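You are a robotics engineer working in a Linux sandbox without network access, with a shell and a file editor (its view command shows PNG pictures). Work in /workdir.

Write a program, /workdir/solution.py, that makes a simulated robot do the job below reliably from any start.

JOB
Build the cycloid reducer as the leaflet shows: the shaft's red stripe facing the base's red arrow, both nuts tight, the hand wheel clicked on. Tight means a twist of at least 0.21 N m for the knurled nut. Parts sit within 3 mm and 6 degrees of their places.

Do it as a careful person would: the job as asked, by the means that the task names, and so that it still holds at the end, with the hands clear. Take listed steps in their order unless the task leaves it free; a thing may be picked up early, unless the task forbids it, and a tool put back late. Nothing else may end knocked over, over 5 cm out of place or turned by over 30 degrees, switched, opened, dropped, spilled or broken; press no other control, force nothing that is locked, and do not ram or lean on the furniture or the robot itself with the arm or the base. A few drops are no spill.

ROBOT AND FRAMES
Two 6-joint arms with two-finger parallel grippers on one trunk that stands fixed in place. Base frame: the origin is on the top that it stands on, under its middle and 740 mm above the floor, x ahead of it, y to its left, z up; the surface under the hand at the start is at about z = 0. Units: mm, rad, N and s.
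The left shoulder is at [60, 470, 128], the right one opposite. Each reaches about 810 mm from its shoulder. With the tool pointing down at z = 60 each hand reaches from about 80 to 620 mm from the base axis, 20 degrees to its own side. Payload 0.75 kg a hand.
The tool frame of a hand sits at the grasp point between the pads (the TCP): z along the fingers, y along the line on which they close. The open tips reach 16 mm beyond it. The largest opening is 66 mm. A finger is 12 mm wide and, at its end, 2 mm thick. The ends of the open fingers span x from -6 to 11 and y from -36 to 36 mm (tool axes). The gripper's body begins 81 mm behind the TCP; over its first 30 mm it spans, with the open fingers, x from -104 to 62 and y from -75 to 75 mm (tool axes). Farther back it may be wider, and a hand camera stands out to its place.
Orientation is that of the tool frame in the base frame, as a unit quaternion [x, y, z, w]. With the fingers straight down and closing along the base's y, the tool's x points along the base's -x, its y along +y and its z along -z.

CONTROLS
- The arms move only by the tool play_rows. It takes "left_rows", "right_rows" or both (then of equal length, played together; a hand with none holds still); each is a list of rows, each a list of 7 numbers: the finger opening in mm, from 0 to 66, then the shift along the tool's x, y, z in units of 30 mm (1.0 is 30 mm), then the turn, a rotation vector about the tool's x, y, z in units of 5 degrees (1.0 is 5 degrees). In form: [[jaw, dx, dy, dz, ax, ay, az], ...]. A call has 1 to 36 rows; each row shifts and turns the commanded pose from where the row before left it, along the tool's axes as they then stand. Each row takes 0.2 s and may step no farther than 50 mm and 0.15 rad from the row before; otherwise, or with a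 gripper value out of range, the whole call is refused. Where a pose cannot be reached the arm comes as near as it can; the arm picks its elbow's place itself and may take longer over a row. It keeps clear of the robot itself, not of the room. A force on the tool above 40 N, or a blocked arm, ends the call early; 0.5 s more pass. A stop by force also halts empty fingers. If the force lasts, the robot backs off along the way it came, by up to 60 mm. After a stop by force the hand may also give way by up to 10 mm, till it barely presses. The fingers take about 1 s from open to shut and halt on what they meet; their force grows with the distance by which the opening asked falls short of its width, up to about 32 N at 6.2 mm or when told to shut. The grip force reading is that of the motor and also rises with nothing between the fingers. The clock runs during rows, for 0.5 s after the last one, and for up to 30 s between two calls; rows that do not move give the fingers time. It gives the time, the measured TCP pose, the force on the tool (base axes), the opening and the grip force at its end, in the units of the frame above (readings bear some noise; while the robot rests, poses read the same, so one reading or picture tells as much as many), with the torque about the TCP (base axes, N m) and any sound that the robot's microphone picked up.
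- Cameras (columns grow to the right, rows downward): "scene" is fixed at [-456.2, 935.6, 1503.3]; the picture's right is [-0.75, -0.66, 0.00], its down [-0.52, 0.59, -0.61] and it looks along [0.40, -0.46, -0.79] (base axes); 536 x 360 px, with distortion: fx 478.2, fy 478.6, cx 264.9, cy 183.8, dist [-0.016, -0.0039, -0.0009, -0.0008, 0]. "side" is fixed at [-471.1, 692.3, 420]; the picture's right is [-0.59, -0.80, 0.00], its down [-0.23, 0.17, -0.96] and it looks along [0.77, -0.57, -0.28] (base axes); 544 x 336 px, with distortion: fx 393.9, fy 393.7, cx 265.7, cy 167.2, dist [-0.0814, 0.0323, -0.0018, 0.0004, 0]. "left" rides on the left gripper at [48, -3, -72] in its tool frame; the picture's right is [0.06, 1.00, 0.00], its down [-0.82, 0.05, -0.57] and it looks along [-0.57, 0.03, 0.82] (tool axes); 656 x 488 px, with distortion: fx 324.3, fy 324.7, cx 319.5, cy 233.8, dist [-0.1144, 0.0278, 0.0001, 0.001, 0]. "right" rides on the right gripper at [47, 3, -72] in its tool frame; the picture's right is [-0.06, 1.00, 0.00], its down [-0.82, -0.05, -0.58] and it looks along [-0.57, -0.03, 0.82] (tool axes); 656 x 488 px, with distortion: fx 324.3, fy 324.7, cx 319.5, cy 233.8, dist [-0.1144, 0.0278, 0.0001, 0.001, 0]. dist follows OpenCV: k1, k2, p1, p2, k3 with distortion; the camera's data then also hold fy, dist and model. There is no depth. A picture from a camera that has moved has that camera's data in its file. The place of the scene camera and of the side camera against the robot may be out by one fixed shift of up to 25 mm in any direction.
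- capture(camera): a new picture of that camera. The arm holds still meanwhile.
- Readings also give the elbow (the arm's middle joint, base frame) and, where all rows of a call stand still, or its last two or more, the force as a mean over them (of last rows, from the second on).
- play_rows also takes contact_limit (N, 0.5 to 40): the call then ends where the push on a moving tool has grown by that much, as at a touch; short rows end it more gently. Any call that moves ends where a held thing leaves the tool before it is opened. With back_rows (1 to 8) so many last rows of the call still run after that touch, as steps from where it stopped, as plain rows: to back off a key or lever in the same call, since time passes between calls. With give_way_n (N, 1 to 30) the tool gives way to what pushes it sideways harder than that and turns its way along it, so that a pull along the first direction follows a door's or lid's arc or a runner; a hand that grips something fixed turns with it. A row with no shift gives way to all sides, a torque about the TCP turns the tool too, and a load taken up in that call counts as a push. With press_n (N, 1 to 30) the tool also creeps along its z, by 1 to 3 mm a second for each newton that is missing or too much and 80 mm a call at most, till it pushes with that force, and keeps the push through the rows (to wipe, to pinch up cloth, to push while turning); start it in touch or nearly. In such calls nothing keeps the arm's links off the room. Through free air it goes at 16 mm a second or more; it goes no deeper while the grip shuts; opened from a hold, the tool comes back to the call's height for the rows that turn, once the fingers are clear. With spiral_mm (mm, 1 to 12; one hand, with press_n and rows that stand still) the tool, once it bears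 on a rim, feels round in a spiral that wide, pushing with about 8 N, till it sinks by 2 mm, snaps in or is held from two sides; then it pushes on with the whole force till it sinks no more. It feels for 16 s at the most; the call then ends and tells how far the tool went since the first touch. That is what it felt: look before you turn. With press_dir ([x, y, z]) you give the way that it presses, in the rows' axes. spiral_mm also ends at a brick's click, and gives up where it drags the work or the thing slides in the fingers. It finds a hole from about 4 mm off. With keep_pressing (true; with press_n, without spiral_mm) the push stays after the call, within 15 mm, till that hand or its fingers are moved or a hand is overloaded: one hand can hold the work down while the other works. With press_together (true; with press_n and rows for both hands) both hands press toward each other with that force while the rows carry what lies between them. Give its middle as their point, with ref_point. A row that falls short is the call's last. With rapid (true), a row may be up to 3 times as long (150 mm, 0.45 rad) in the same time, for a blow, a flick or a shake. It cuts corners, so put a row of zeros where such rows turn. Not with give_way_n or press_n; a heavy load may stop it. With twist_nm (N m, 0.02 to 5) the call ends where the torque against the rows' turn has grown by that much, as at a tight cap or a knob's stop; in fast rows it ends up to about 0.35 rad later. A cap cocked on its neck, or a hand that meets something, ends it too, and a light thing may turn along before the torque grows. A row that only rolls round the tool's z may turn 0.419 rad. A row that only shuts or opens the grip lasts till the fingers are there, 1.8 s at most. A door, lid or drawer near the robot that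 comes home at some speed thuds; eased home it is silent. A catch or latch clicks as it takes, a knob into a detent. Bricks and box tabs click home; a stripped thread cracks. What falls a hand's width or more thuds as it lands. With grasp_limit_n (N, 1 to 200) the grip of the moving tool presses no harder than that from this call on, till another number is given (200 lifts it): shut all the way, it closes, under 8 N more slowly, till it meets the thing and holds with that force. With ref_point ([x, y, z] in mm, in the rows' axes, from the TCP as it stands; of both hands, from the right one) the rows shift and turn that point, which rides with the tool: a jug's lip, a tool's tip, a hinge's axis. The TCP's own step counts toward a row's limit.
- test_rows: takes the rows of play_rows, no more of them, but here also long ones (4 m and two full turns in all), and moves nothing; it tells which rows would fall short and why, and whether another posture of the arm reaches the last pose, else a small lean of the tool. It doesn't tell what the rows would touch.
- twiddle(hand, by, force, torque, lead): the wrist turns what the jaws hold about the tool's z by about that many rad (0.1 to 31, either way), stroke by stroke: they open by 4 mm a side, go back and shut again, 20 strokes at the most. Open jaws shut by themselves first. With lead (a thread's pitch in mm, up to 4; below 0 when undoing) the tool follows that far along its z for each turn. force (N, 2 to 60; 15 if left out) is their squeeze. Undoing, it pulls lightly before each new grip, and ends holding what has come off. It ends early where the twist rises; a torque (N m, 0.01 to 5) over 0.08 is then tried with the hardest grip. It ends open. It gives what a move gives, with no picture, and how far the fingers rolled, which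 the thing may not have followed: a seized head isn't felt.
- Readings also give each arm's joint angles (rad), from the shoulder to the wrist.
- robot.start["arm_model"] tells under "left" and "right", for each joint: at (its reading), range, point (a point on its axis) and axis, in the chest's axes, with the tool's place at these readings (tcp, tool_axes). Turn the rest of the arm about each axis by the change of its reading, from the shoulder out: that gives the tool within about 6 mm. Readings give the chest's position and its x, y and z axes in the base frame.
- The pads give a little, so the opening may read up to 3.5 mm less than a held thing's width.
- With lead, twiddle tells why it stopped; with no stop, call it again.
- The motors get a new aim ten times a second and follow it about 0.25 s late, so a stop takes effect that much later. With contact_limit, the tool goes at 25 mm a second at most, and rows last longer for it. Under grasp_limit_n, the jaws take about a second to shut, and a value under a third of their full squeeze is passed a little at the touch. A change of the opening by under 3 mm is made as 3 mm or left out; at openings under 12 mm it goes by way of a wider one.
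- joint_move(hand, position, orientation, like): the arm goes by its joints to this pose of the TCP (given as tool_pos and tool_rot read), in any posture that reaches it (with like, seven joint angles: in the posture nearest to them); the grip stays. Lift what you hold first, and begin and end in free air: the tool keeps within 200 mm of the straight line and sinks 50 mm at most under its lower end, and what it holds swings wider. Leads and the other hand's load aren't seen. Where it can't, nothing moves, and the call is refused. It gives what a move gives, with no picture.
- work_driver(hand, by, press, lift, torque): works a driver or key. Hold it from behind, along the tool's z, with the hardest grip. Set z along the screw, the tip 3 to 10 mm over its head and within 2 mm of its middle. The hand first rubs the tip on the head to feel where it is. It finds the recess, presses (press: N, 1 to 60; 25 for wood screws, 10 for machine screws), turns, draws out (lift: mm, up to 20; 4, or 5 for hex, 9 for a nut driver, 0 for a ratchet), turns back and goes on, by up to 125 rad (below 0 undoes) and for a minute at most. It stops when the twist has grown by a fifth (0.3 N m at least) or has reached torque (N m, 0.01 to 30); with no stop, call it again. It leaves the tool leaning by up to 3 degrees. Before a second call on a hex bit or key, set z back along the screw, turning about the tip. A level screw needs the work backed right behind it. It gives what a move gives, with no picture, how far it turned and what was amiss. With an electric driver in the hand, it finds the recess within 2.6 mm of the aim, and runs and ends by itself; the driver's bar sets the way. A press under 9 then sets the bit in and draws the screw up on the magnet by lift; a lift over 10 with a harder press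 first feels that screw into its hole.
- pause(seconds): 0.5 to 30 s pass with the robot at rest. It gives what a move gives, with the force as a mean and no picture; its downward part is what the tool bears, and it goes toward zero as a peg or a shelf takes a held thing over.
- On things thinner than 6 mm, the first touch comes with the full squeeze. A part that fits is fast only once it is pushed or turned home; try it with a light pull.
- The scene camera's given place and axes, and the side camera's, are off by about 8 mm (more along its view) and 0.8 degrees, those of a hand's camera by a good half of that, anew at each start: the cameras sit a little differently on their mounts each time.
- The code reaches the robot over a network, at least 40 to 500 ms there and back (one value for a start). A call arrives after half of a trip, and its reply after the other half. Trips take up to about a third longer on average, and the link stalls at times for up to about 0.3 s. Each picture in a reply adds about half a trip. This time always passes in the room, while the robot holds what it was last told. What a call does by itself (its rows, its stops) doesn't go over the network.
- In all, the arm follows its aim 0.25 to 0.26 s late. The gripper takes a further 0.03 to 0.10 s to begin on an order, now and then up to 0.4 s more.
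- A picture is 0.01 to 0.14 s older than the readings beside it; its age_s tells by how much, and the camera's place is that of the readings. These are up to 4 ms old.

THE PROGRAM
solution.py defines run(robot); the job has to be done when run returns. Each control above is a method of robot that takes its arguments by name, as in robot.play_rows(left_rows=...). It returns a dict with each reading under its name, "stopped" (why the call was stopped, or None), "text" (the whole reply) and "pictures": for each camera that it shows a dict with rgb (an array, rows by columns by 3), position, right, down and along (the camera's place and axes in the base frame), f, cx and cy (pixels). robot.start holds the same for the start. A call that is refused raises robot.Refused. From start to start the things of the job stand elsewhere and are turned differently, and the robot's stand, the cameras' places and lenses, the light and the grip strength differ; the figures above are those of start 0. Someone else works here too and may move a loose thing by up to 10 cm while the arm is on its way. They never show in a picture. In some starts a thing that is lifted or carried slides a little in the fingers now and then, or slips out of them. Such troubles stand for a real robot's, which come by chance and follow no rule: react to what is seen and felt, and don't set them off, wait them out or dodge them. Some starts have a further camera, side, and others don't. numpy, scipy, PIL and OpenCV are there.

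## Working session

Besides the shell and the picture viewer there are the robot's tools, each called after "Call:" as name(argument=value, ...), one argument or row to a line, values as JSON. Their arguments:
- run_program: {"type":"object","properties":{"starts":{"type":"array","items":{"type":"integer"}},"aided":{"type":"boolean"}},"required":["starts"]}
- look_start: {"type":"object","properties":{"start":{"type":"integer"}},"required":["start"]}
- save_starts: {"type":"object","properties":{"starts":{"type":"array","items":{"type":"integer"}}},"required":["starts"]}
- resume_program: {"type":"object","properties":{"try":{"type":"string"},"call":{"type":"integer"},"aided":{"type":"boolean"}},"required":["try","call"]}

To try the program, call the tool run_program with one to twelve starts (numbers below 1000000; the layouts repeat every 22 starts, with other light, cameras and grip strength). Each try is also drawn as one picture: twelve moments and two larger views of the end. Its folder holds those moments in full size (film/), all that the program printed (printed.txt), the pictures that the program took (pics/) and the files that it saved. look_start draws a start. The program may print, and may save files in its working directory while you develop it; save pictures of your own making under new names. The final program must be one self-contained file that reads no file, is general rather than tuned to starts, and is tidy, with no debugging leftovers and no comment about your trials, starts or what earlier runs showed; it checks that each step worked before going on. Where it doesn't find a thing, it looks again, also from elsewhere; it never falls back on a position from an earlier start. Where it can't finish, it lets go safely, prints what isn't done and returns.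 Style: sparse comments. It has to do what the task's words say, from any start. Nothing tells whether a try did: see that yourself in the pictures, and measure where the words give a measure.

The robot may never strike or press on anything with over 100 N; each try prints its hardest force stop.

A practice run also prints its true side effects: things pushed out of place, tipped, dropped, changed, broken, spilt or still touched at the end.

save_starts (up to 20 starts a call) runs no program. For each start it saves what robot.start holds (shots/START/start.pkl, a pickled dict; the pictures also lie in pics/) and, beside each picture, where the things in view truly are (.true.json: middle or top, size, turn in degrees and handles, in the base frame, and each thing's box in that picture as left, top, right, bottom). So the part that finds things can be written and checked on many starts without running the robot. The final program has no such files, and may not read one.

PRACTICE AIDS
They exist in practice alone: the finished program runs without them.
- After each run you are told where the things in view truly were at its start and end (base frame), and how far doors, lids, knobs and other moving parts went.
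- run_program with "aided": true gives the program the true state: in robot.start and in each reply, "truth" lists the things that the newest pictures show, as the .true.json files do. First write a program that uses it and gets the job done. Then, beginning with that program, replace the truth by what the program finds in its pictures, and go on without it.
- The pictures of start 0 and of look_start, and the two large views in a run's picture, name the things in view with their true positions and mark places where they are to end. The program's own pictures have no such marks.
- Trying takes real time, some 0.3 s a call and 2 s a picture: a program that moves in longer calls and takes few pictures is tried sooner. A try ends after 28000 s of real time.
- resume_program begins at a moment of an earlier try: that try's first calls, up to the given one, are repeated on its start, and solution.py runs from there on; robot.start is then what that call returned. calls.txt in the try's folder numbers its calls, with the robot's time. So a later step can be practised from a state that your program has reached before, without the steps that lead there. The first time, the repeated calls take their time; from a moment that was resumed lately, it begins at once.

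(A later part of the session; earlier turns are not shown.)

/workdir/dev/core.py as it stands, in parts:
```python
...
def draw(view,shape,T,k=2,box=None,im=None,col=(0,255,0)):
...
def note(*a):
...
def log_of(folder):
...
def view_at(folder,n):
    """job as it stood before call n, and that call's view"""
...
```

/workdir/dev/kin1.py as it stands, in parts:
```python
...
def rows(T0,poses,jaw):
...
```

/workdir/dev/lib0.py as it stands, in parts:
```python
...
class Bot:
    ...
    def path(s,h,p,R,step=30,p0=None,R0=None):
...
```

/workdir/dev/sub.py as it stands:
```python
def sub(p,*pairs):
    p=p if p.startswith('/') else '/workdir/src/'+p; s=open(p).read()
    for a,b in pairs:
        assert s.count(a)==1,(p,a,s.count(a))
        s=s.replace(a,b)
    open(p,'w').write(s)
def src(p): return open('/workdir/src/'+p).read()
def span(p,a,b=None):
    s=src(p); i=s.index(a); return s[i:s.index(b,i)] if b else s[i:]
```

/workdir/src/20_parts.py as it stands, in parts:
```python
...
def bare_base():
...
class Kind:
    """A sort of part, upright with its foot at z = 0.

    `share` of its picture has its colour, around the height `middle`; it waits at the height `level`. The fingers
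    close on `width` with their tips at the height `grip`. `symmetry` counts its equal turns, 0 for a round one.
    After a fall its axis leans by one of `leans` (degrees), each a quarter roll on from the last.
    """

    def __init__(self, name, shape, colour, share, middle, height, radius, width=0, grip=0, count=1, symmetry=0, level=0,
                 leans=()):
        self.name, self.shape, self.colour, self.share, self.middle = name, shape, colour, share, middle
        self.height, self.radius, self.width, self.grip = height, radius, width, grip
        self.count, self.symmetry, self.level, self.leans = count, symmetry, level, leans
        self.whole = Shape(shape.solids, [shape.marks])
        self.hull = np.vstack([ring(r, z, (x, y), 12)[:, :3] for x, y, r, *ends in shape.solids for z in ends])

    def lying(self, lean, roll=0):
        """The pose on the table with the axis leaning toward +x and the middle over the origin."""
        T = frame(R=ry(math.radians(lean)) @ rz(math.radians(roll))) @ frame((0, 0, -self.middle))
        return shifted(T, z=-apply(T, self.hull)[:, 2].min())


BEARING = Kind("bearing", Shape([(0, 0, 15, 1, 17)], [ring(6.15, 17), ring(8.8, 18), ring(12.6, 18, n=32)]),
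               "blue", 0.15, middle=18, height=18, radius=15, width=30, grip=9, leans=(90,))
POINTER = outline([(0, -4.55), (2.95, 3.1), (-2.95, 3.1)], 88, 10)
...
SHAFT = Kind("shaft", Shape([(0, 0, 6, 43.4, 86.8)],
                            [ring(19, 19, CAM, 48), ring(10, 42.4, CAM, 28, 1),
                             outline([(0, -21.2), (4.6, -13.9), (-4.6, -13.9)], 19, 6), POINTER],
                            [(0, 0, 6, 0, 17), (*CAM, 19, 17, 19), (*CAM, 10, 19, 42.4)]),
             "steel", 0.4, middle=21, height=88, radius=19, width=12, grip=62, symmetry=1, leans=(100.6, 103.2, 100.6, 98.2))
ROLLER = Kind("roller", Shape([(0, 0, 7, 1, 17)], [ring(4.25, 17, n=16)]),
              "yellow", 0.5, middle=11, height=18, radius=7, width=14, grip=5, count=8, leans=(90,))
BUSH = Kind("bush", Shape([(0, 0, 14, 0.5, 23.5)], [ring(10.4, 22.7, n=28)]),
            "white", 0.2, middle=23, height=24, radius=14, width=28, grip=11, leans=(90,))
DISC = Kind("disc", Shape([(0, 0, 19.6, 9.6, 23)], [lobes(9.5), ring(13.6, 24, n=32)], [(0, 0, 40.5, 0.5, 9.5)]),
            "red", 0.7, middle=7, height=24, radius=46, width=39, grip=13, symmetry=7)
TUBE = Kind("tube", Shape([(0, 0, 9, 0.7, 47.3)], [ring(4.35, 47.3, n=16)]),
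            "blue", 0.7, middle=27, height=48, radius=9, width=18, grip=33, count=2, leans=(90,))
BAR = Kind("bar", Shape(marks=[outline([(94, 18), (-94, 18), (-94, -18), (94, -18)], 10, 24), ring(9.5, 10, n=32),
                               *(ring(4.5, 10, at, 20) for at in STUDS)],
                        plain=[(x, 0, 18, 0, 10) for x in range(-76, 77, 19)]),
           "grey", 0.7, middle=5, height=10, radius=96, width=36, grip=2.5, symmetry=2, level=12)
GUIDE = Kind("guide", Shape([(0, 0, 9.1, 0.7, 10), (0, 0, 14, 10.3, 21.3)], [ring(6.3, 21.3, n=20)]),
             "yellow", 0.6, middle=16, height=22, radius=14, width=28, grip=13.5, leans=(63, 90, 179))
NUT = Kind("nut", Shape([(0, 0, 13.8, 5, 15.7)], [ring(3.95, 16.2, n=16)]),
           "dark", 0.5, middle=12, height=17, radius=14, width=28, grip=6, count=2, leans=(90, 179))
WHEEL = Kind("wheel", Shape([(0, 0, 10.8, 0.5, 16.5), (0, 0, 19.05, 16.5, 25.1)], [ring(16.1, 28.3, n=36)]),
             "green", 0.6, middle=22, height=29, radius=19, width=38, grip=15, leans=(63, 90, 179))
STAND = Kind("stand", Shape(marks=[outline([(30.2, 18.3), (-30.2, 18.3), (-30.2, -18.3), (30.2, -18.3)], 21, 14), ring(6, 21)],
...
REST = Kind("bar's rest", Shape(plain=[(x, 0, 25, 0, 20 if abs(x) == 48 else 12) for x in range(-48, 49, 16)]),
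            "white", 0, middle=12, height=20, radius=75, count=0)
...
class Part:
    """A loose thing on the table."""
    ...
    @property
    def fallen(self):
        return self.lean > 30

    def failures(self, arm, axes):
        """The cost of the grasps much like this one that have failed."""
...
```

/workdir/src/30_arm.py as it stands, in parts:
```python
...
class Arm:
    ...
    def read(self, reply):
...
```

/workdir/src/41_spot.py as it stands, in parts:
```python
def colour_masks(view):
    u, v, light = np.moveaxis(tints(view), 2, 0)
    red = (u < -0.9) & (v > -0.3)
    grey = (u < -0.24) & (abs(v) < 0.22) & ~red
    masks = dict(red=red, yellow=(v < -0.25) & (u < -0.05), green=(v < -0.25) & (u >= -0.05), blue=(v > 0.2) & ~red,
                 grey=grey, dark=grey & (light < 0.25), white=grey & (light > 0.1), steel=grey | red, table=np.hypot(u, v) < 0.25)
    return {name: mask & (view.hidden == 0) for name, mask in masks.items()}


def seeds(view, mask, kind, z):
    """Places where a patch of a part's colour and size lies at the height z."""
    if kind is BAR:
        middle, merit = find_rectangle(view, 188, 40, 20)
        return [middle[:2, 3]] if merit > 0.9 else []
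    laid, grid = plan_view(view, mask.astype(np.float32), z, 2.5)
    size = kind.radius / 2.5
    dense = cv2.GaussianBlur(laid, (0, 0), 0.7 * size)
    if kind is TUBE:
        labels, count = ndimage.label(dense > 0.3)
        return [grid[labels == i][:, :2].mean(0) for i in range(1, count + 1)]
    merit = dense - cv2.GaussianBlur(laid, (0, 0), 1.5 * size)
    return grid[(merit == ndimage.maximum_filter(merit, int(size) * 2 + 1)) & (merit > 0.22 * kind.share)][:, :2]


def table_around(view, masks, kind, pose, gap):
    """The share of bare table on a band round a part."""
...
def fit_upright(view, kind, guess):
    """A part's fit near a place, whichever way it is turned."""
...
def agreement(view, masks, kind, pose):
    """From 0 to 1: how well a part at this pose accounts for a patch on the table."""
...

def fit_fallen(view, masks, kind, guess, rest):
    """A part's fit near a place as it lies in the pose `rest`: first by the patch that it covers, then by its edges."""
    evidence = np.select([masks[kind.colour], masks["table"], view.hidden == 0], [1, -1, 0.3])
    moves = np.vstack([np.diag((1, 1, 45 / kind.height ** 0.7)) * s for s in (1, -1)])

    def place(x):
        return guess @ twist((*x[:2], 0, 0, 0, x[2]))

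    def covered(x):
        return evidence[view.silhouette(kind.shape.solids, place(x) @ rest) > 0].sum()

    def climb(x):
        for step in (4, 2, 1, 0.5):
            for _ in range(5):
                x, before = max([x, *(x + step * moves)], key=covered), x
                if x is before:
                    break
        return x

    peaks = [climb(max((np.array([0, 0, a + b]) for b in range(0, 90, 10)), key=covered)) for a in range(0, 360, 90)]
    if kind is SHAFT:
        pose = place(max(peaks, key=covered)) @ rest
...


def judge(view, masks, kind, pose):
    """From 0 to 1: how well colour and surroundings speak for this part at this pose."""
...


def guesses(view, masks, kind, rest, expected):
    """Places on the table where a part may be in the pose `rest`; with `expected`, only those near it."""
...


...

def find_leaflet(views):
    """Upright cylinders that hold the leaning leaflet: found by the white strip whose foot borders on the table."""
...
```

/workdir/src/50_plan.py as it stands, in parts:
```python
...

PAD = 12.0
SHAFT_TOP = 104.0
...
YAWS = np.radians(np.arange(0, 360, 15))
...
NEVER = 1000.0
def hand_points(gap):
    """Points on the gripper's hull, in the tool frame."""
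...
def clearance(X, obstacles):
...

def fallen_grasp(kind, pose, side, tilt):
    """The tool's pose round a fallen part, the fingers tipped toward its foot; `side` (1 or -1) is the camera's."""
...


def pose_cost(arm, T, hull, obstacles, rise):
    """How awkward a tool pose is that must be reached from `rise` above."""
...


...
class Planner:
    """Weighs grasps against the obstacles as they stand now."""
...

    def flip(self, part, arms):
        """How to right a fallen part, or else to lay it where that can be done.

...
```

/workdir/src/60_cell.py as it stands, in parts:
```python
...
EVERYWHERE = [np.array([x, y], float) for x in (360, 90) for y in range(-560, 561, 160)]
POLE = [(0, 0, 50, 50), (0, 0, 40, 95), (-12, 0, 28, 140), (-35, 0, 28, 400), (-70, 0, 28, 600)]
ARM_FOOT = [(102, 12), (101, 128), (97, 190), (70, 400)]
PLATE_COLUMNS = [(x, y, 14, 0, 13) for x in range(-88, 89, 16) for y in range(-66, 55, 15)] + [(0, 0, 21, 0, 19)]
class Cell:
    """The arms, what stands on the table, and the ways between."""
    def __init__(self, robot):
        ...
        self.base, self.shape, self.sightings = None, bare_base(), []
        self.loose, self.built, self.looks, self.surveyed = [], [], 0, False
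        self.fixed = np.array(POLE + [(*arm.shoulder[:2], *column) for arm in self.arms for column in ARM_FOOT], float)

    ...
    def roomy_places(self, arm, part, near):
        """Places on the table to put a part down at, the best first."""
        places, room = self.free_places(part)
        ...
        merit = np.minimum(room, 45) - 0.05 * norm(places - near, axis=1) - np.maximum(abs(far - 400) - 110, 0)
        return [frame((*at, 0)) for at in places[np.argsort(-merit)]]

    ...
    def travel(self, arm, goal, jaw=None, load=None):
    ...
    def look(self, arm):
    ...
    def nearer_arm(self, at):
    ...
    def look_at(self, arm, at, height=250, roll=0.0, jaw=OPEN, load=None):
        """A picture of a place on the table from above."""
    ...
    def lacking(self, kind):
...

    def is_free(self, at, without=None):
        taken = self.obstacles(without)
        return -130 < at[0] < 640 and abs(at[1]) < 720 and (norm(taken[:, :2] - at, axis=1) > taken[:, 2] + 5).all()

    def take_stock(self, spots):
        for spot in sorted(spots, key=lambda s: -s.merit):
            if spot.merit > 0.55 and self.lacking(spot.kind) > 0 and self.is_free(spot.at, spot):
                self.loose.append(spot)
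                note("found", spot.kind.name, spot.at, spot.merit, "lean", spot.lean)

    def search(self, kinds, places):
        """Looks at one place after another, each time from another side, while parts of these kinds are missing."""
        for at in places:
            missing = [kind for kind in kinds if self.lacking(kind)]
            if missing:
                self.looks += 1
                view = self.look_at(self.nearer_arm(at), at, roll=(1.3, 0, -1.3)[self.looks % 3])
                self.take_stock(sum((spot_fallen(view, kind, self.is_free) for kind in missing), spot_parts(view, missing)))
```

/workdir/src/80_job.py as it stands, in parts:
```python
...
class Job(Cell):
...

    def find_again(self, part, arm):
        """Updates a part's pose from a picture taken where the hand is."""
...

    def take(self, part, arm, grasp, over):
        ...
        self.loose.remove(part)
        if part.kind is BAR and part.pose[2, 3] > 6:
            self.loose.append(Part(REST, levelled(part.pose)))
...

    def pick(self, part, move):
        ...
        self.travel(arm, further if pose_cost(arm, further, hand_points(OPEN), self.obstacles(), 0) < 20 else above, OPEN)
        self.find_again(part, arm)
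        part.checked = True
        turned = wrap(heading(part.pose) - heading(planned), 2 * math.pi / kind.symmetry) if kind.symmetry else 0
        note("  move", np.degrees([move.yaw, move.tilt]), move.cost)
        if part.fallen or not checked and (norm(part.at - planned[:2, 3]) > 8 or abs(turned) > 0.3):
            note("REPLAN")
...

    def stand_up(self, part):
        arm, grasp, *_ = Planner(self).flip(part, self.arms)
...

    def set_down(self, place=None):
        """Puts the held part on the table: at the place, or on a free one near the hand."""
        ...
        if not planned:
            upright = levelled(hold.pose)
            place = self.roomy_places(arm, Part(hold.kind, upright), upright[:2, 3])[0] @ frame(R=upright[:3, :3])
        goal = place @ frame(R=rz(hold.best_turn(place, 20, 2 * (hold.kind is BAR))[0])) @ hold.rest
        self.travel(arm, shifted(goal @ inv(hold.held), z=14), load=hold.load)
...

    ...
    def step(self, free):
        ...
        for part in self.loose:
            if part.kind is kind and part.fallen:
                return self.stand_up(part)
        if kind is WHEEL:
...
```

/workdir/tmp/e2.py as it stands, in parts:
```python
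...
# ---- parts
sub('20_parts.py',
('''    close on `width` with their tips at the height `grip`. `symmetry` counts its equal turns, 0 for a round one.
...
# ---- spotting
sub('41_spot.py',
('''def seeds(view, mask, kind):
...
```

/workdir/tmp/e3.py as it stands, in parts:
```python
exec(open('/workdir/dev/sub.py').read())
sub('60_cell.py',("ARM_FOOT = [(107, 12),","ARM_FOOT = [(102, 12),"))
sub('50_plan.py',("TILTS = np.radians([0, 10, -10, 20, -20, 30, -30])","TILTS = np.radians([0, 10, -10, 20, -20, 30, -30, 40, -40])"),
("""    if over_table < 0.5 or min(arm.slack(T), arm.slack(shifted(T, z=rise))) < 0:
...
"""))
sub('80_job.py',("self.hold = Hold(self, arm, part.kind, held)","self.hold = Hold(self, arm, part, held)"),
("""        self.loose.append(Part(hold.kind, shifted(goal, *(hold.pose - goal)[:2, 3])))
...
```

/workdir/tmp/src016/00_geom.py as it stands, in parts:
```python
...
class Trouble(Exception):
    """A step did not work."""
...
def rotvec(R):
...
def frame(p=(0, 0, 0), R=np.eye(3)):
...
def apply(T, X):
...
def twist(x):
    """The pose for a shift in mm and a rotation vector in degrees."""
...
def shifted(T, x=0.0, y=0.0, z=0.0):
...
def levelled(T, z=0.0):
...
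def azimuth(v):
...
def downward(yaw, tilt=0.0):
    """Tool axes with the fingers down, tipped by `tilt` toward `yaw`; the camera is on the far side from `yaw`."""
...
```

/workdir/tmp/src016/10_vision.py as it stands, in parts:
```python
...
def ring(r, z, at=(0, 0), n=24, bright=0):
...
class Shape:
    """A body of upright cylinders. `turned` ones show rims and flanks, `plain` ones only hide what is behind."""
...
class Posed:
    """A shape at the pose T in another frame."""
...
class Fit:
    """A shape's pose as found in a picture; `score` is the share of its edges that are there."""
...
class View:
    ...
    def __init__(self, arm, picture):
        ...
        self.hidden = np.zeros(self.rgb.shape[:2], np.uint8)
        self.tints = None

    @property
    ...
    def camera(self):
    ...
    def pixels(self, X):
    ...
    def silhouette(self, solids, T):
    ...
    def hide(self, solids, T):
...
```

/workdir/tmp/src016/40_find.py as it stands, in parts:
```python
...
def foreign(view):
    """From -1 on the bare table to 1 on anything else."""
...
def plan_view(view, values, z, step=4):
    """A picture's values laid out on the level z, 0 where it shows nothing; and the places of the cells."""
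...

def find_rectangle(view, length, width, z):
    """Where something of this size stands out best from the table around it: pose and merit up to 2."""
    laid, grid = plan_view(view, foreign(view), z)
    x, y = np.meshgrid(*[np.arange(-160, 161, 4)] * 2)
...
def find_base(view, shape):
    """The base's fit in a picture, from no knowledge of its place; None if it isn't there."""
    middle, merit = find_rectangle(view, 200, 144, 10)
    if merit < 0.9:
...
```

View /workdir/tmp/v.png

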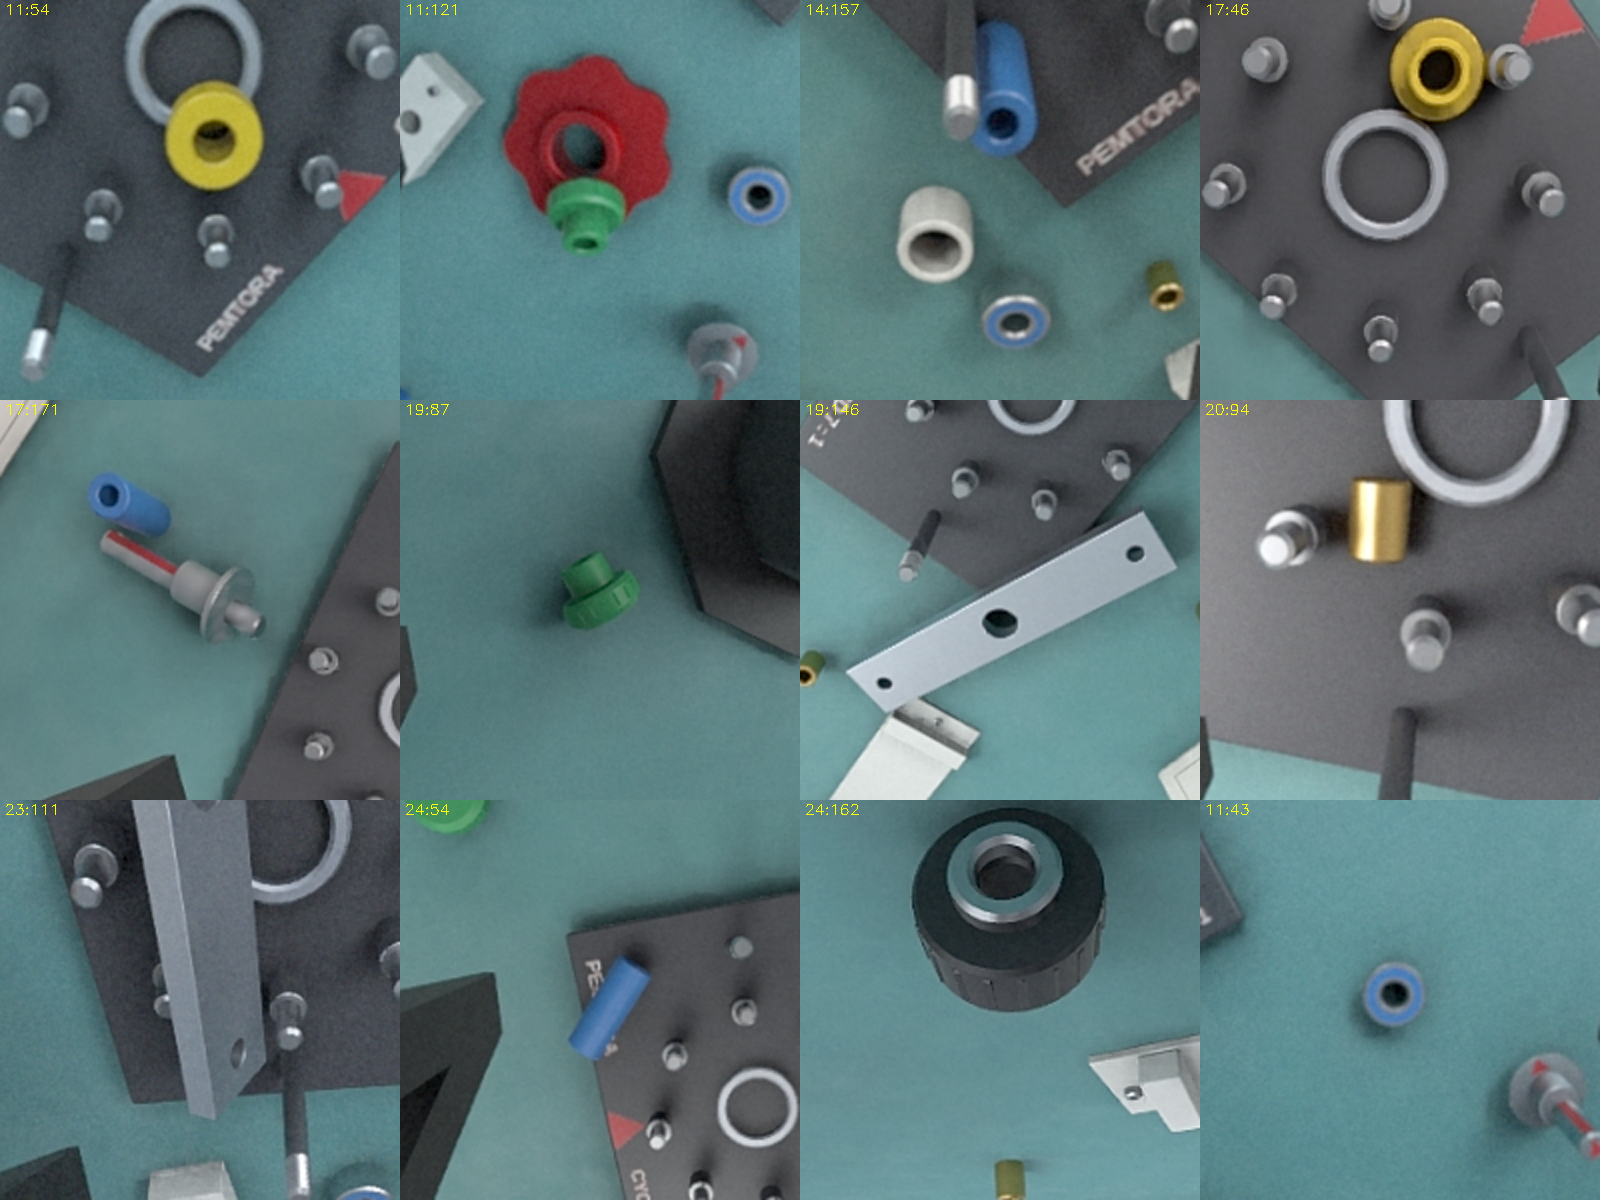

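```bash
cd /workdir && cp -r src tmp/src017 && cat > tmp/e4.py <<'E'
exec(open('/workdir/dev/sub.py').read())
sub('10_vision.py',("        self.tints = None\n","        self.tints, self.plate = None, np.zeros(self.hidden.shape, bool)\n"))
sub('20_parts.py',
("    After a fall its axis leans by one of `leans` (degrees), each a quarter roll on from the last.\n","    After a fall it is looked for with its axis leaning by `leans` (degrees), each a quarter roll on from the last.\n"),
(span('20_parts.py','    def lying','BEARING = '),'''    def laid(self, R):
        """The pose on the table with these axes and the middle over the origin."""
        T = frame(R=R) @ frame((0, 0, -self.middle))
        return shifted(T, z=-apply(T, self.hull)[:, 2].min())


EITHER_END, ANY_WAY = (30, 60, 90), (30, 60, 90, 120, 150, 179)
'''),
("grip=9, leans=(90,))","grip=9, leans=EITHER_END)"),("count=8, leans=(90,))","count=8, leans=EITHER_END)"),
("grip=11, leans=(90,))","grip=11, leans=EITHER_END)"),("count=2, leans=(90,))","count=2, leans=EITHER_END)"),
("grip=13.5, leans=(63, 90, 179))","grip=13.5, leans=ANY_WAY)"),("leans=(90, 179))","leans=ANY_WAY)"),("grip=15, leans=(63, 90, 179))","grip=15, leans=ANY_WAY)"),
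("[ring(3.95, 16.2, n=16)]),","[ring(3.95, 16.2, n=16)], [(0, 0, 7.5, 0, 5)]),"),
("        self.whole = Shape(shape.solids, [shape.marks])\n","        self.whole = shape if name == \"bar\" else Shape(shape.solids, [shape.marks])\n"),
("""    def fallen(self):
        return self.lean > 30
""","""    def astray(self):
        return self.lean > 6 or self.pose[2, 3] > self.kind.level + 5
"""))
sub('40_find.py',("def find_rectangle(view, length, width, z):","def find_rectangle(view, values, length, width, z):"),
("plan_view(view, foreign(view), z)","plan_view(view, values, z)"),("find_rectangle(view, 200, 144, 10)","find_rectangle(view, foreign(view), 200, 144, 10)"))
sub('41_spot.py',
("""    grey = (u < -0.24) & (abs(v) < 0.22) & ~red
""","""    grey = (u < -0.24) & (abs(v) < 0.22) & ~red
    plate = view.plate & grey
    if plate.any():
        plate &= light < np.median(light[plate]) + 0.35
    grey, table = grey & ~plate, plate | (np.hypot(u, v) < 0.25)
"""),("steel=grey | red, table=np.hypot(u, v) < 0.25)","steel=grey | red, table=table)"),
("find_rectangle(view, 188, 40, 20)","find_rectangle(view, np.where(view.plate, 2.0 * mask - 1, foreign(view)).astype(np.float32), 188, 40, 20)"),
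(span('41_spot.py','def fit_fallen','def judge'),'''def lay_on_patch(view, masks, kind, guess, rest):
    """The poses near a place, one in each quarter turn, in which a part lying as in `rest` best covers its colour."""
    evidence = np.select([masks[kind.colour], masks["table"], view.hidden == 0], [1, -1, 0.2])
    moves = np.vstack([np.diag((1, 1, 45 / kind.height ** 0.7)) * s for s in (1, -1)])

    def pose(x):
        return guess @ twist((*x[:2], 0, 0, 0, x[2])) @ rest

    def covered(x):
        return evidence[view.silhouette(kind.shape.solids, pose(x)) > 0].sum()

    def climb(x):
        for step in (4, 2, 1):
            for _ in range(5):
                x, before = max([x, *(x + step * moves)], key=covered), x
                if x is before:
                    break
        return x

    return [pose(climb(max((np.array([0, 0, a + b]) for b in range(0, 90, 10)), key=covered))) for a in range(0, 360, 90)]


def fit_loosely(view, kind, pose):
    """A part's fit near a pose, free to lean."""
    middle = frame((0, 0, kind.middle))
    spread = (3, 3, 8, 10, 5, 5) if kind in (BAR, DISC) else (3, 3, 3, 10, 10, 0)
    fit = view.fit(Posed(kind.whole, inv(middle)), pose @ middle, spread, (7, 5, 4, 3, 2, 2))
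    return Fit(fit.pose @ inv(middle), fit.x, fit.score)


def fit_stray(view, masks, kind, guess):
    """A part's fit near a place, however it lies. The shiny shaft goes by its patch alone."""
    rests = [kind.laid(ry(math.radians(lean)) @ rz(i * math.pi / 2)) for i, lean in enumerate(kind.leans)]
    poses = [pose for rest in rests for pose in lay_on_patch(view, masks, kind, guess, rest)]
    fits = [Fit(pose, None, 0.9) if kind is SHAFT else fit_loosely(view, kind, pose) for pose in poses]
    fits += [fit_loosely(view, kind, fit_upright(view, kind, shifted(guess, z=z)).pose) for z in ((0, 10, 25) if kind is BAR else (0,))]
    return max((Fit(fit.pose, None, fit.score * agreement(view, masks, kind, fit.pose) ** 0.5) for fit in fits), key=lambda f: f.score)


'''),
(span('41_spot.py','def guesses','def find_leaflet'),'''def guesses(view, masks, kind, levels, expected):
    """Where a part may be, on the `levels` of each place; with `expected`, only near that place."""
    places = list(seeds(view, masks[kind.colour], kind, kind.middle))
    if expected is not None:
        places = [at for at in places if norm(at - expected) < 20] + [expected]
    for guess in (frame((*at, level)) for at in places for level in levels(at)):
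        way = guess[:3, 3] - view.camera[:3, 3]
        steep = norm(way[:2]) < -1.4 * way[2] or norm(way) < 200
        if norm(way) < 580 and steep and table_around(view, masks, kind, guess, 8) > 0.3:
            yield guess


def spot_parts(view, kinds, expected=None):
    """The upright parts of these kinds that a picture shows on the table."""
    masks = colour_masks(view)
    fits = [(kind, fit_upright(view, kind, guess)) for kind in kinds
            for guess in guesses(view, masks, kind, lambda at: {kind.level, 0}, expected)]
    spots = [Part(kind, fit.pose, fit.score * judge(view, masks, kind, fit.pose)) for kind, fit in fits]
    return [spot for spot in spots if spot.merit > 0.45]


def spot_strays(view, kind, levels, expected=None):
    """The parts of this kind that a picture shows in any pose."""
    masks = colour_masks(view)
    fits = [fit_stray(view, masks, kind, guess) for guess in guesses(view, masks, kind, levels, expected)]
    spots = [Part(kind, fit.pose, fit.score * judge(view, masks, kind, fit.pose)) for fit in fits]
    return [spot for spot in spots if spot.merit > 0.45]


'''))
sub('50_plan.py',
(span('50_plan.py','def fallen_grasp','def pose_cost'),'''def stray_grasp(kind, pose, yaw, tilt):
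    """The tool's pose round a part that lies anyhow."""
    R, at = downward(yaw, tilt), apply(pose, (0, 0, max(kind.grip + 4, 0.62 * kind.height)))
    floor = max(0, apply(pose, kind.hull)[:, 2].min())
    return frame((*at[:2], max(at[2], floor + 7 + 3 * abs(tilt))) - R @ (3, 0, PAD), R)


'''),
(span('50_plan.py','    def flip'),'''    def rescue(self, part, arms):
        """How to stand a stray part on the table, or else to lay it where that can be done.

        Gives the arm, the grasp, the part's pose as grasped, and the place and pose to put it down in.
        """
        kind, obstacles, hull = part.kind, self.job.obstacles(part), hand_points(part.kind.width + 12)
        poses = [part.pose] + [part.pose @ frame((0, 0, kind.height), ry(math.pi))] * (kind.leans is EITHER_END)
        yaws = azimuth(part.pose[:2, 0 if kind is BAR else 2]) + np.array([0, math.pi])
        if kind is not BAR and abs(part.pose[2, 2]) > 0.96:
            yaws = YAWS[::2]
        side, best = math.radians(100 if kind is SHAFT else 90), (NEVER, None)
        for arm in arms:
            places = self.job.roomy_places(arm, Part(kind, levelled(part.pose)), part.at)[:12:4]
            for pose, yaw, tilt in itertools.product(poses, yaws, np.radians(sorted(range(-55, 56, 5), key=abs))):
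                grasp, axes = stray_grasp(kind, pose, yaw, tilt), rz(-yaw) @ pose[:3, :3]
                cost = pose_cost(arm, grasp, hull, obstacles, 35) + part.failures(arm, grasp[:3, :3])
                for lean, place in itertools.product((0, side, -side) if kind.leans else (0,), places):
                    extra = 100 * (lean != 0) + 50 * (lean != 0 and part.lean < 120)
                    if cost + extra < best[0] - 3:
                        rest = kind.laid(ry(lean - math.atan2(axes[0, 2], axes[2, 2])) @ axes) if lean else frame()
                        tool = rest @ inv(pose) @ grasp
                        turns = (0, math.pi) if kind is BAR else YAWS
                        put = min(pose_cost(arm, place @ frame(R=rz(a)) @ tool, hull, obstacles, 20) for a in turns)
                        best = min(best, (cost + extra + put, (arm, grasp, pose, place, rest)), key=lambda b: b[0])
        note("rescue", round(best[0], 1), part.lean, part.at)
        if best[1] is None:
            raise Trouble(f"the {kind.name} can't be taken where it lies")
        return best[1]
'''),
("""        return [frame((*at, 0)) for at""","""        return [frame((*at, 0)) for at""") if 0 else ("PAD = 12.0","PAD = 12.0"))
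sub('60_cell.py',
("        return [frame((*at, 0)) for at in places[np.argsort(-merit)]]","        return [frame((*at, 0), part.pose[:3, :3]) for at in places[np.argsort(-merit)]]"),
('''        """Places on the table to put a part down at, the best first."""''','''        """Poses on the table to put an upright part down in, the best first."""'''),
("self.loose, self.built, self.looks, self.surveyed = [], [], 0, False","self.loose, self.built, self.refuted, self.looks, self.surveyed = [], [], [], 0, False"),
(span('60_cell.py','    def is_free'),'''    def is_free(self, at, without=None):
        taken = self.obstacles(without)
        return -130 < at[0] < 640 and abs(at[1]) < 720 and (norm(taken[:, :2] - at, axis=1) > taken[:, 2] + 5).all()

    def take_stock(self, spots):
        for spot in sorted(spots, key=lambda s: -s.merit):
            if spot.merit > 0.55 and self.lacking(spot.kind) > 0 and self.is_free(spot.at, spot):
                self.loose.append(spot)
                note("found", spot.kind.name, spot.at, spot.merit, "lean", spot.lean)

    def strays(self, view, kind, expected=None):
        """Parts of this kind in any pose, on the table or on other things, apart from the ones known."""
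        taken = self.obstacles(expected)
        taken = taken[taken[:, 2] > 12]

        def levels(at):
            level = taken[norm(taken[:, :2] - at, axis=1) < taken[:, 2] - 2, 3].max(initial=0.5) - 0.5
            doubted = expected is None and sum(norm(at - place) < 20 for place in self.refuted) > 1
            return [level] * int(level < 50 and not doubted and -130 < at[0] < 640 and abs(at[1]) < 720)

        known = [(p.kind, p.pose) for p in self.loose if p is not expected] + [(s.kind, self.base @ s.pose) for s in self.built]
        for other, pose in known:
            if other.colour == kind.colour or other.colour in GREYS and kind.colour in GREYS:
                view.hide(other.shape.solids, pose)
        view.plate = view.silhouette(np.array(PLATE_COLUMNS) + (0, 0, 3, 0, 0), self.base) > 0
        return sorted(spot_strays(view, kind, levels, expected and expected.at), key=lambda s: -s.merit)

    def search(self, kinds, places):
        """Looks at one place after another, each time from another side, while parts of these kinds are missing."""
        for at in places:
            if any(self.lacking(kind) for kind in kinds):
                self.looks += 1
                view = self.look_at(self.nearer_arm(at), at, roll=(1.3, 0, -1.3)[self.looks % 3])
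                self.take_stock(spot_parts(view, [kind for kind in kinds if self.lacking(kind)]))
                if len(kinds) == 1 and self.lacking(kinds[0]):
                    self.loose += self.strays(view, kinds[0])[:1]
                    note("stray?", self.loose[-1].kind.name, self.loose[-1].at, self.loose[-1].merit, "lean", self.loose[-1].lean)
'''),
("POLE = [","GREYS = (\"steel\", \"grey\", \"white\", \"dark\")\nPOLE = ["))
sub('80_job.py',
(span('80_job.py','    def find_again','    def take'),'''    def find_again(self, part, view):
        """Updates a part's pose from a near picture; False if it isn't there."""
        kind = part.kind
        spots = [] if part.astray else spot_parts(view, [kind], part.at)
        upright = max((s.merit for s in spots), default=0) > 0.62
        spots += [] if upright else self.strays(view, kind, part)
        spot = max((s for s in spots if norm(s.at - part.at) < 22), key=lambda s: s.merit, default=None)
        if spot is None:
            return False
        note("pick", kind.name, view.arm.name, "off", spot.at - part.at, "merit", spot.merit, "lean", spot.lean, "z", spot.pose[2, 3])
        spread = (3, 3, 1.2, 0, 0, 5 if kind.symmetry else 0)
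        part.pose = spot.pose if spot.astray else view.fit(kind.shape, levelled(spot.pose, spot.pose[2, 3]), spread, (3, 2, 2)).pose
        return True

    def confirm(self, part, view):
        if not self.find_again(part, view):
            self.loose.remove(part)
            self.last_seen[part.kind] = part.at
            self.refuted.append(part.at)
            raise Trouble(f"the {part.kind.name} is not where it was")

'''),
("        self.find_again(part, arm)\n        part.checked","        self.confirm(part, self.look(arm))\n        part.checked"),
("if part.fallen or not checked","if part.astray or not checked"),
("if part.kind is BAR and part.pose[2, 3] > 6:","if part.kind is BAR and part.pose[2, 3] > 6 and all(p.kind is not REST for p in self.loose):"),
(span('80_job.py','    def stand_up','    def set_down'),'''    def rescue(self, part):
        """Takes a part that has fallen and puts it on a free place of the table."""
        self.confirm(part, self.look_at(self.nearer_arm(part.at), part.at, 150, (0, 1.3, -1.3)[len(part.tried) % 3]))
        if part.astray:
            part.tried.append((None, None))
            arm, grasp, *_ = Planner(self).rescue(part, self.arms)
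            self.travel(arm, shifted(grasp, z=45), OPEN)
            self.find_again(part, self.look(arm))
            arm, grasp, part.pose, place, rest = Planner(self).rescue(part, [arm])
            part.tried[-1] = (arm, grasp[:3, :3])
            if norm(rotvec(grasp[:3, :3].T @ arm.pose[:3, :3])) > 0.4:
                self.travel(arm, shifted(grasp, z=45))
            self.take(part, arm, grasp, 25)
            self.hold.rest = rest
            self.set_down(place)

'''),
("""            upright = levelled(hold.pose)
            place = self.roomy_places(arm, Part(hold.kind, upright), upright[:2, 3])[0] @ frame(R=upright[:3, :3])
""","""            place = self.roomy_places(arm, Part(hold.kind, levelled(hold.pose)), hold.pose[:2, 3])[0]
"""),
("""part.kind is kind and part.fallen:
                return self.stand_up(part)""","""part.kind is kind and part.astray:
                return self.rescue(part)"""))
E
python tmp/e4.py; cat > tmp/a13.py <<'E'
import sys; sys.path.insert(0,'/workdir/dev')
from core import *
Cell.refuted=[]
def caps(f): return [i+1 for i,l in enumerate(log_of(f)['log']) if l['name']=='capture']
C=[(111,54,GUIDE,(358,-168)),(111,120,WHEEL,(252,20)),(114,157,TUBE,(331,-135)),(117,46,GUIDE,(281,-121)),(117,168,SHAFT,(400,-105)),(119,42,WHEEL,(176,582)),(119,144,BAR,(330,-10)),(120,94,ROLLER,(284,56)),(123,111,BAR,(294,67)),(124,53,TUBE,(176,199)),(124,164,NUT,(222,-219)),(111,43,BEARING,(199,-39))]
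part=int(sys.argv[1]); rows=[]
for s,n0,kind,at in C[part*6:part*6+6]:
    f=f'runs/017_start{s}'; ims=[]
    for n in [c for c in caps(f) if c>=n0][:4]:
        job,v=view_at(f,n)
        if kind is NUT: job.loose=[p for p in job.loose if norm(p.at-at)>20]
        t=time.time(); U=spot_parts(v,[kind]); S=job.strays(v,kind)
        print(s,n,kind.name,f'{time.time()-t:.1f}s','up',[(u.at.round(),round(u.merit,2)) for u in U if job.is_free(u.at,u)],'stray',[(x.at.round(),round(x.pose[2,3]),round(x.lean),round(x.merit,2)) for x in S],flush=True)
        im=None
        for x in S or [None]: im=draw(v,kind.whole,x.pose,2,im=im) if x else cv2.resize((255*(v.rgb[:,:,::-1]/255.)**0.7).astype(np.uint8),None,fx=2,fy=2)
        uv=v.pixels(np.array([[*at,15.]]))[0]; h=130 if kind is BAR else 65; x,y=np.clip(uv,h,(656-h,488-h)).astype(int)
        ims.append(cv2.resize(im[2*(y-h):2*(y+h),2*(x-h):2*(x+h)],(260,260)))
    rows.append(np.vstack((ims+[ims[0]*0]*4)[:4]))
cv2.imwrite(f'tmp/v{part}.png',np.hstack(rows))
E
export OMP_NUM_THREADS=1 OPENBLAS_NUM_THREADS=1; (python tmp/a13.py 0 > tmp/o1.txt 2>&1 & python tmp/a13.py 1 > tmp/o2.txt 2>&1; wait); cat tmp/o1.txt tmp/o2.txt | sed 's/array//g;s/np.float64//g'
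```

```text
111 54 guide 1.6s up [] stray [(([ 365., -159.]), 20, 6, (0.65))]
111 56 guide 1.5s up [] stray [(([ 364., -160.]), 22, 7, (0.75))]
111 58 guide 1.2s up [] stray [(([ 364., -158.]), 17, 8, (0.65))]
111 60 guide 1.8s up [] stray [(([ 364., -158.]), 17, 8, (0.65))]
111 121 wheel 2.0s up [] stray [(([256.,  25.]), 40, 141, (0.61))]
111 123 wheel 1.7s up [] stray [(([256.,  22.]), 41, 140, (0.57))]
111 125 wheel 0.1s up [] stray []
111 128 wheel 1.6s up [] stray []
114 157 tube 0.6s up [] stray []
114 159 tube 1.0s up [] stray [(([ 331., -138.]), 15, 1, (0.73))]
114 161 tube 0.9s up [] stray [(([ 332., -138.]), 15, 0, (0.72))]
114 163 tube 0.6s up [] stray [(([ 330., -139.]), 14, 0, (0.69))]
117 46 guide 1.2s up [] stray [(([ 254., -144.]), 37, 178, (0.84))]
117 48 guide 1.1s up [] stray [(([ 253., -143.]), 36, 177, (0.76))]
117 50 guide 1.2s up [] stray [(([ 253., -145.]), 14, 6, (0.71))]
117 52 guide 1.3s up [] stray []
117 168 shaft 5.1s up [] stray []
117 171 shaft 12.6s up [] stray [(([ 390., -107.]), 25, 103, (0.74)), (([ 242., -205.]), 35, 101, (0.71)), (([213., -97.]), 35, 101, (0.54))]
119 42 wheel 1.6s up [] stray [(([177., 583.]), 16, 84, (0.57))]
119 44 wheel 1.6s up [] stray [(([177., 585.]), 16, 81, (0.56))]
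119 46 wheel 1.4s up [] stray []
119 48 wheel 1.4s up [] stray [(([176., 584.]), 17, 85, (0.56))]
119 146 bar 1.9s up [] stray [(([335., -17.]), 12, 6, (0.87))]
119 148 bar 0.9s up [] stray [(([334., -18.]), 13, 7, (0.87))]
119 150 bar 1.2s up [] stray []
119 152 bar 1.4s up [] stray [(([335., -19.]), 11, 6, (0.84))]
120 94 roller 0.7s up [] stray [(([277.,  58.]), 22, 93, (0.63))]
120 96 roller 0.9s up [] stray [(([279.,  54.]), 22, 71, (0.65))]
120 98 roller 1.1s up [] stray [(([278.,  51.]), 22, 73, (0.66))]
120 101 roller 0.2s up [] stray []
123 111 bar 1.6s up [] stray []
123 114 bar 0.9s up [] stray []
123 116 bar 1.2s up [] stray []
123 118 bar 0.9s up [] stray []
124 54 tube 1.1s up [] stray [(([181., 195.]), 24, 94, (0.86))]
124 56 tube 0.7s up [] stray [(([183., 198.]), 21, 88, (0.81))]
124 58 tube 0.2s up [] stray []
124 60 tube 0.5s up [] stray [(([181., 195.]), 22, 90, (0.8))]
124 164 nut 5.1s up [(([ 225., -222.]), (0.47))] stray [(([ 225., -219.]), 13, 84, (0.6))]
124 166 nut 1.8s up [] stray []
124 169 nut 13.2s up [] stray [(([ 227., -219.]), 14, 92, (0.59)), (([141., 109.]), 29, 108, (0.51))]
124 171 nut 1.3s up [] stray []
111 43 bearing 0.8s up [(([201., -44.]), (0.62))] stray [(([201., -44.]), -1, 4, (0.6))]
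111 45 bearing 0.2s up [] stray []
111 54 bearing 0.1s up [] stray []
111 56 bearing 0.1s up [] stray []
```

```bash
cd /workdir && python -c "
import cv2,numpy as np
cv2.imwrite('tmp/v.png',np.vstack([cv2.imread('tmp/v0.png')[:520],cv2.imread('tmp/v1.png')[:520]]))"
```

```text
(no output)
```

View /workdir/tmp/v.png

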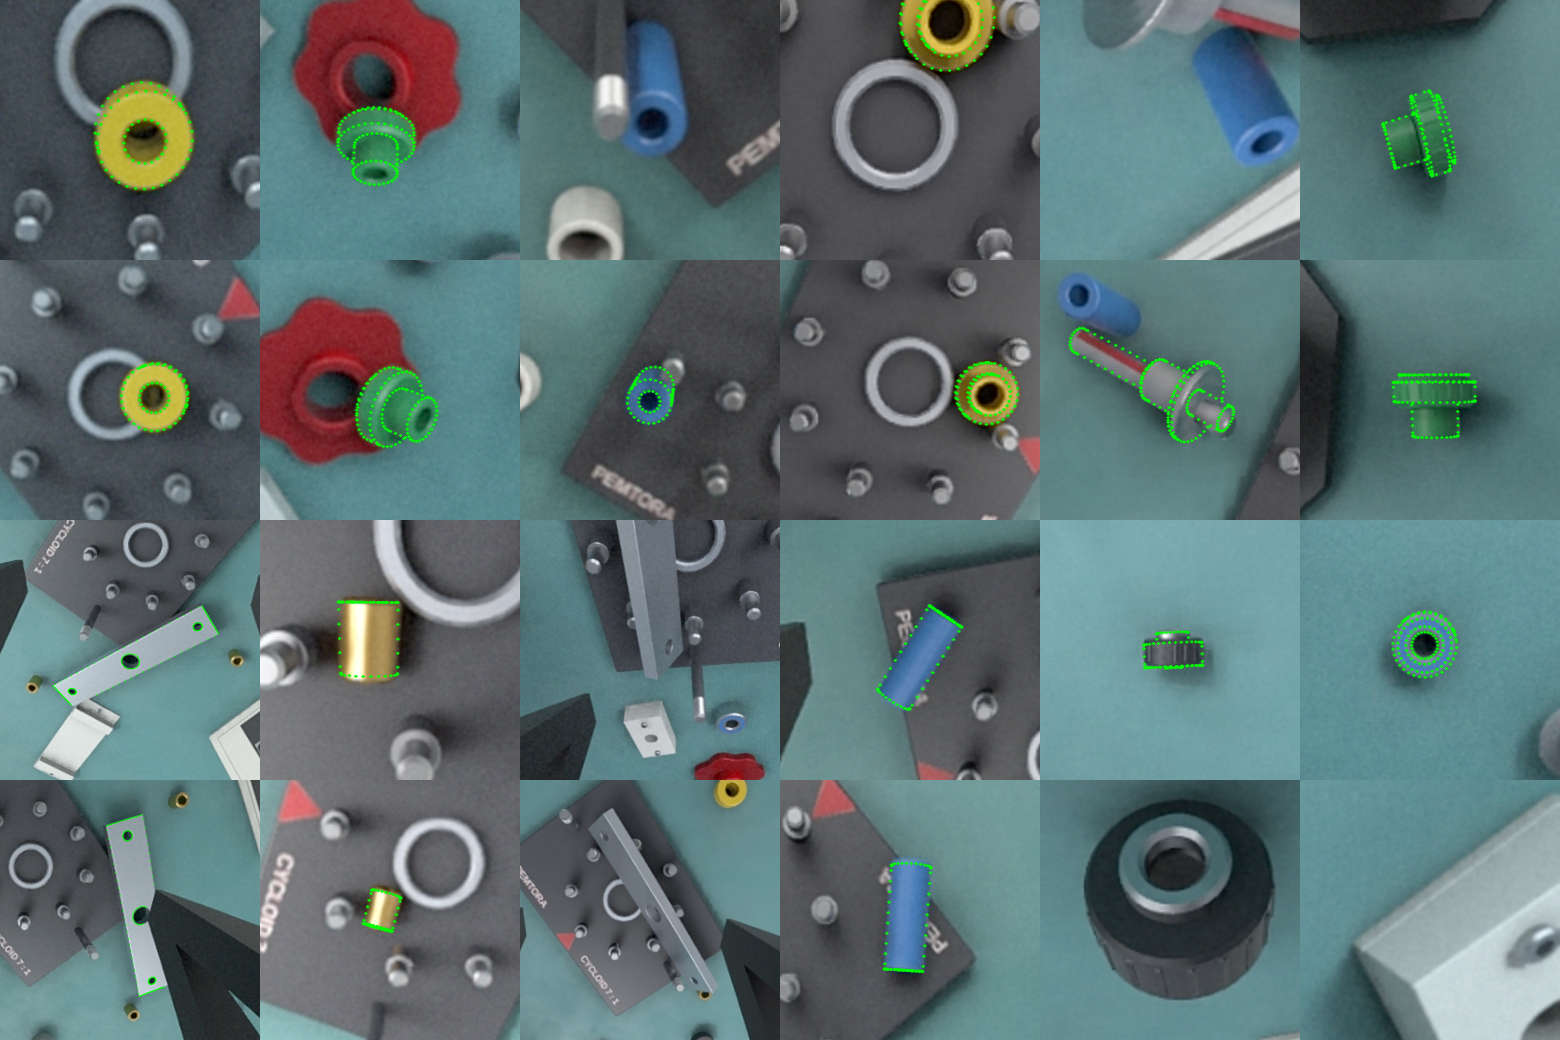

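```bash
cd /workdir && cat > tmp/e5.py <<'E'
exec(open('/workdir/dev/sub.py').read())
sub('60_cell.py',("""        view.plate = view""","""        if kind.colour in GREYS:
            view.hide(bare_base().solids, self.base)
        view.plate = view"""))
sub('80_job.py',("""        part.pose = spot.pose if spot.astray else view.fit(kind.shape, levelled(spot.pose, spot.pose[2, 3]), spread, (3, 2, 2)).pose
""","""        standing = levelled(spot.pose, kind.level * (spot.pose[2, 3] > 6))
        part.pose = spot.pose if spot.astray else view.fit(kind.shape, standing, spread, (4, 3, 2, 2)).pose
"""))
E
python tmp/e5.py; cat > tmp/a14.py <<'E'
import sys; sys.path.insert(0,'/workdir/dev')
from core import *
Cell.refuted=[]
C=[(111,56,GUIDE),(111,121,WHEEL),(114,159,TUBE),(117,46,GUIDE),(117,171,SHAFT),(119,42,WHEEL),(119,146,BAR),(120,94,ROLLER),(124,54,TUBE),(124,164,NUT)]
for s,n,kind in C:
    job,v=view_at(f'runs/017_start{s}',n)
    if kind is NUT: job.loose=[p for p in job.loose if norm(p.at-(222,-219))>20]
    S=job.strays(v,kind); p=S[0]; job.loose.append(p); t=time.time()
    print(s,kind.name,[(x.at.round(),round(x.merit,2)) for x in S],end=' ')
    try:
        arm,g,pose,place,rest=Planner(job).rescue(p,job.arms); print('     ',arm.name,'tilt',round(math.degrees(math.acos(-g[2,2]))),'to',place[:2,3],'lean',round(Part(kind,rest).lean),round(time.time()-t,1),'s')
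    except Trouble as e:
        O=job.obstacles(p); hull=hand_points(kind.width+12); yaws=azimuth(p.pose[:2,0 if kind is BAR else 2])+np.array([0,math.pi]) if abs(p.pose[2,2])<.96 or kind is BAR else YAWS
        print('    best room',max((round(clearance(apply(stray_grasp(kind,p.pose,y,t),hull),O),1),round(math.degrees(t))) for y in yaws for t in np.radians(range(-55,56,5))))
E
python tmp/a14.py | sed 's/array//g;s/np.float64//g'
```

```text
111 guide [(([ 364., -160.]), (0.75))] rescue 0.2 7.26 [ 363.95 -160.21]
      right tilt 0 to [300. -20.] lean 0 0.9 s
111 wheel [(([256.,  25.]), (0.61))] rescue 101.5 141.37 [255.51  24.69]
      left tilt 0 to [200. 100.] lean 90 0.9 s
114 tube [(([ 331., -138.]), (0.73))] rescue 2.8 0.66 [ 331.36 -137.89]
      left tilt 35 to [280.  20.] lean 0 1.6 s
117 guide [(([ 254., -144.]), (0.84))] rescue 1000.0 177.97 [ 253.68 -144.42]
    best room ((-0.6), 40)
117 shaft [(([ 390., -107.]), (0.74)), (([ 242., -205.]), (0.72)), (([ 213., -101.]), (0.55))] rescue 1000.0 103.2 [ 390.41 -107.45]
    best room ((-4.4), 55)
119 wheel [(([177., 583.]), (0.57))] rescue 153.5 83.92 [177.16 583.3 ]
      left tilt 45 to [440. 320.] lean 90 0.2 s
119 bar [(([335., -17.]), (0.87))] rescue 1000.0 6.12 [334.59 -17.24]
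    best room ((0.4), 0)
120 roller [(([277.,  58.]), (0.63))] rescue 1000.0 93.37 [277.23  58.17]
    best room ((-2.3), 50)
124 tube [(([181., 195.]), (0.86))] rescue 10.5 93.95 [180.61 194.54]
      left tilt 20 to [360. 160.] lean 0 0.7 s
124 nut [(([ 225., -219.]), (0.6))] rescue 2.6 83.74 [ 225.25 -219.18]
      right tilt 35 to [ 280. -280.] lean 0 0.2 s
```

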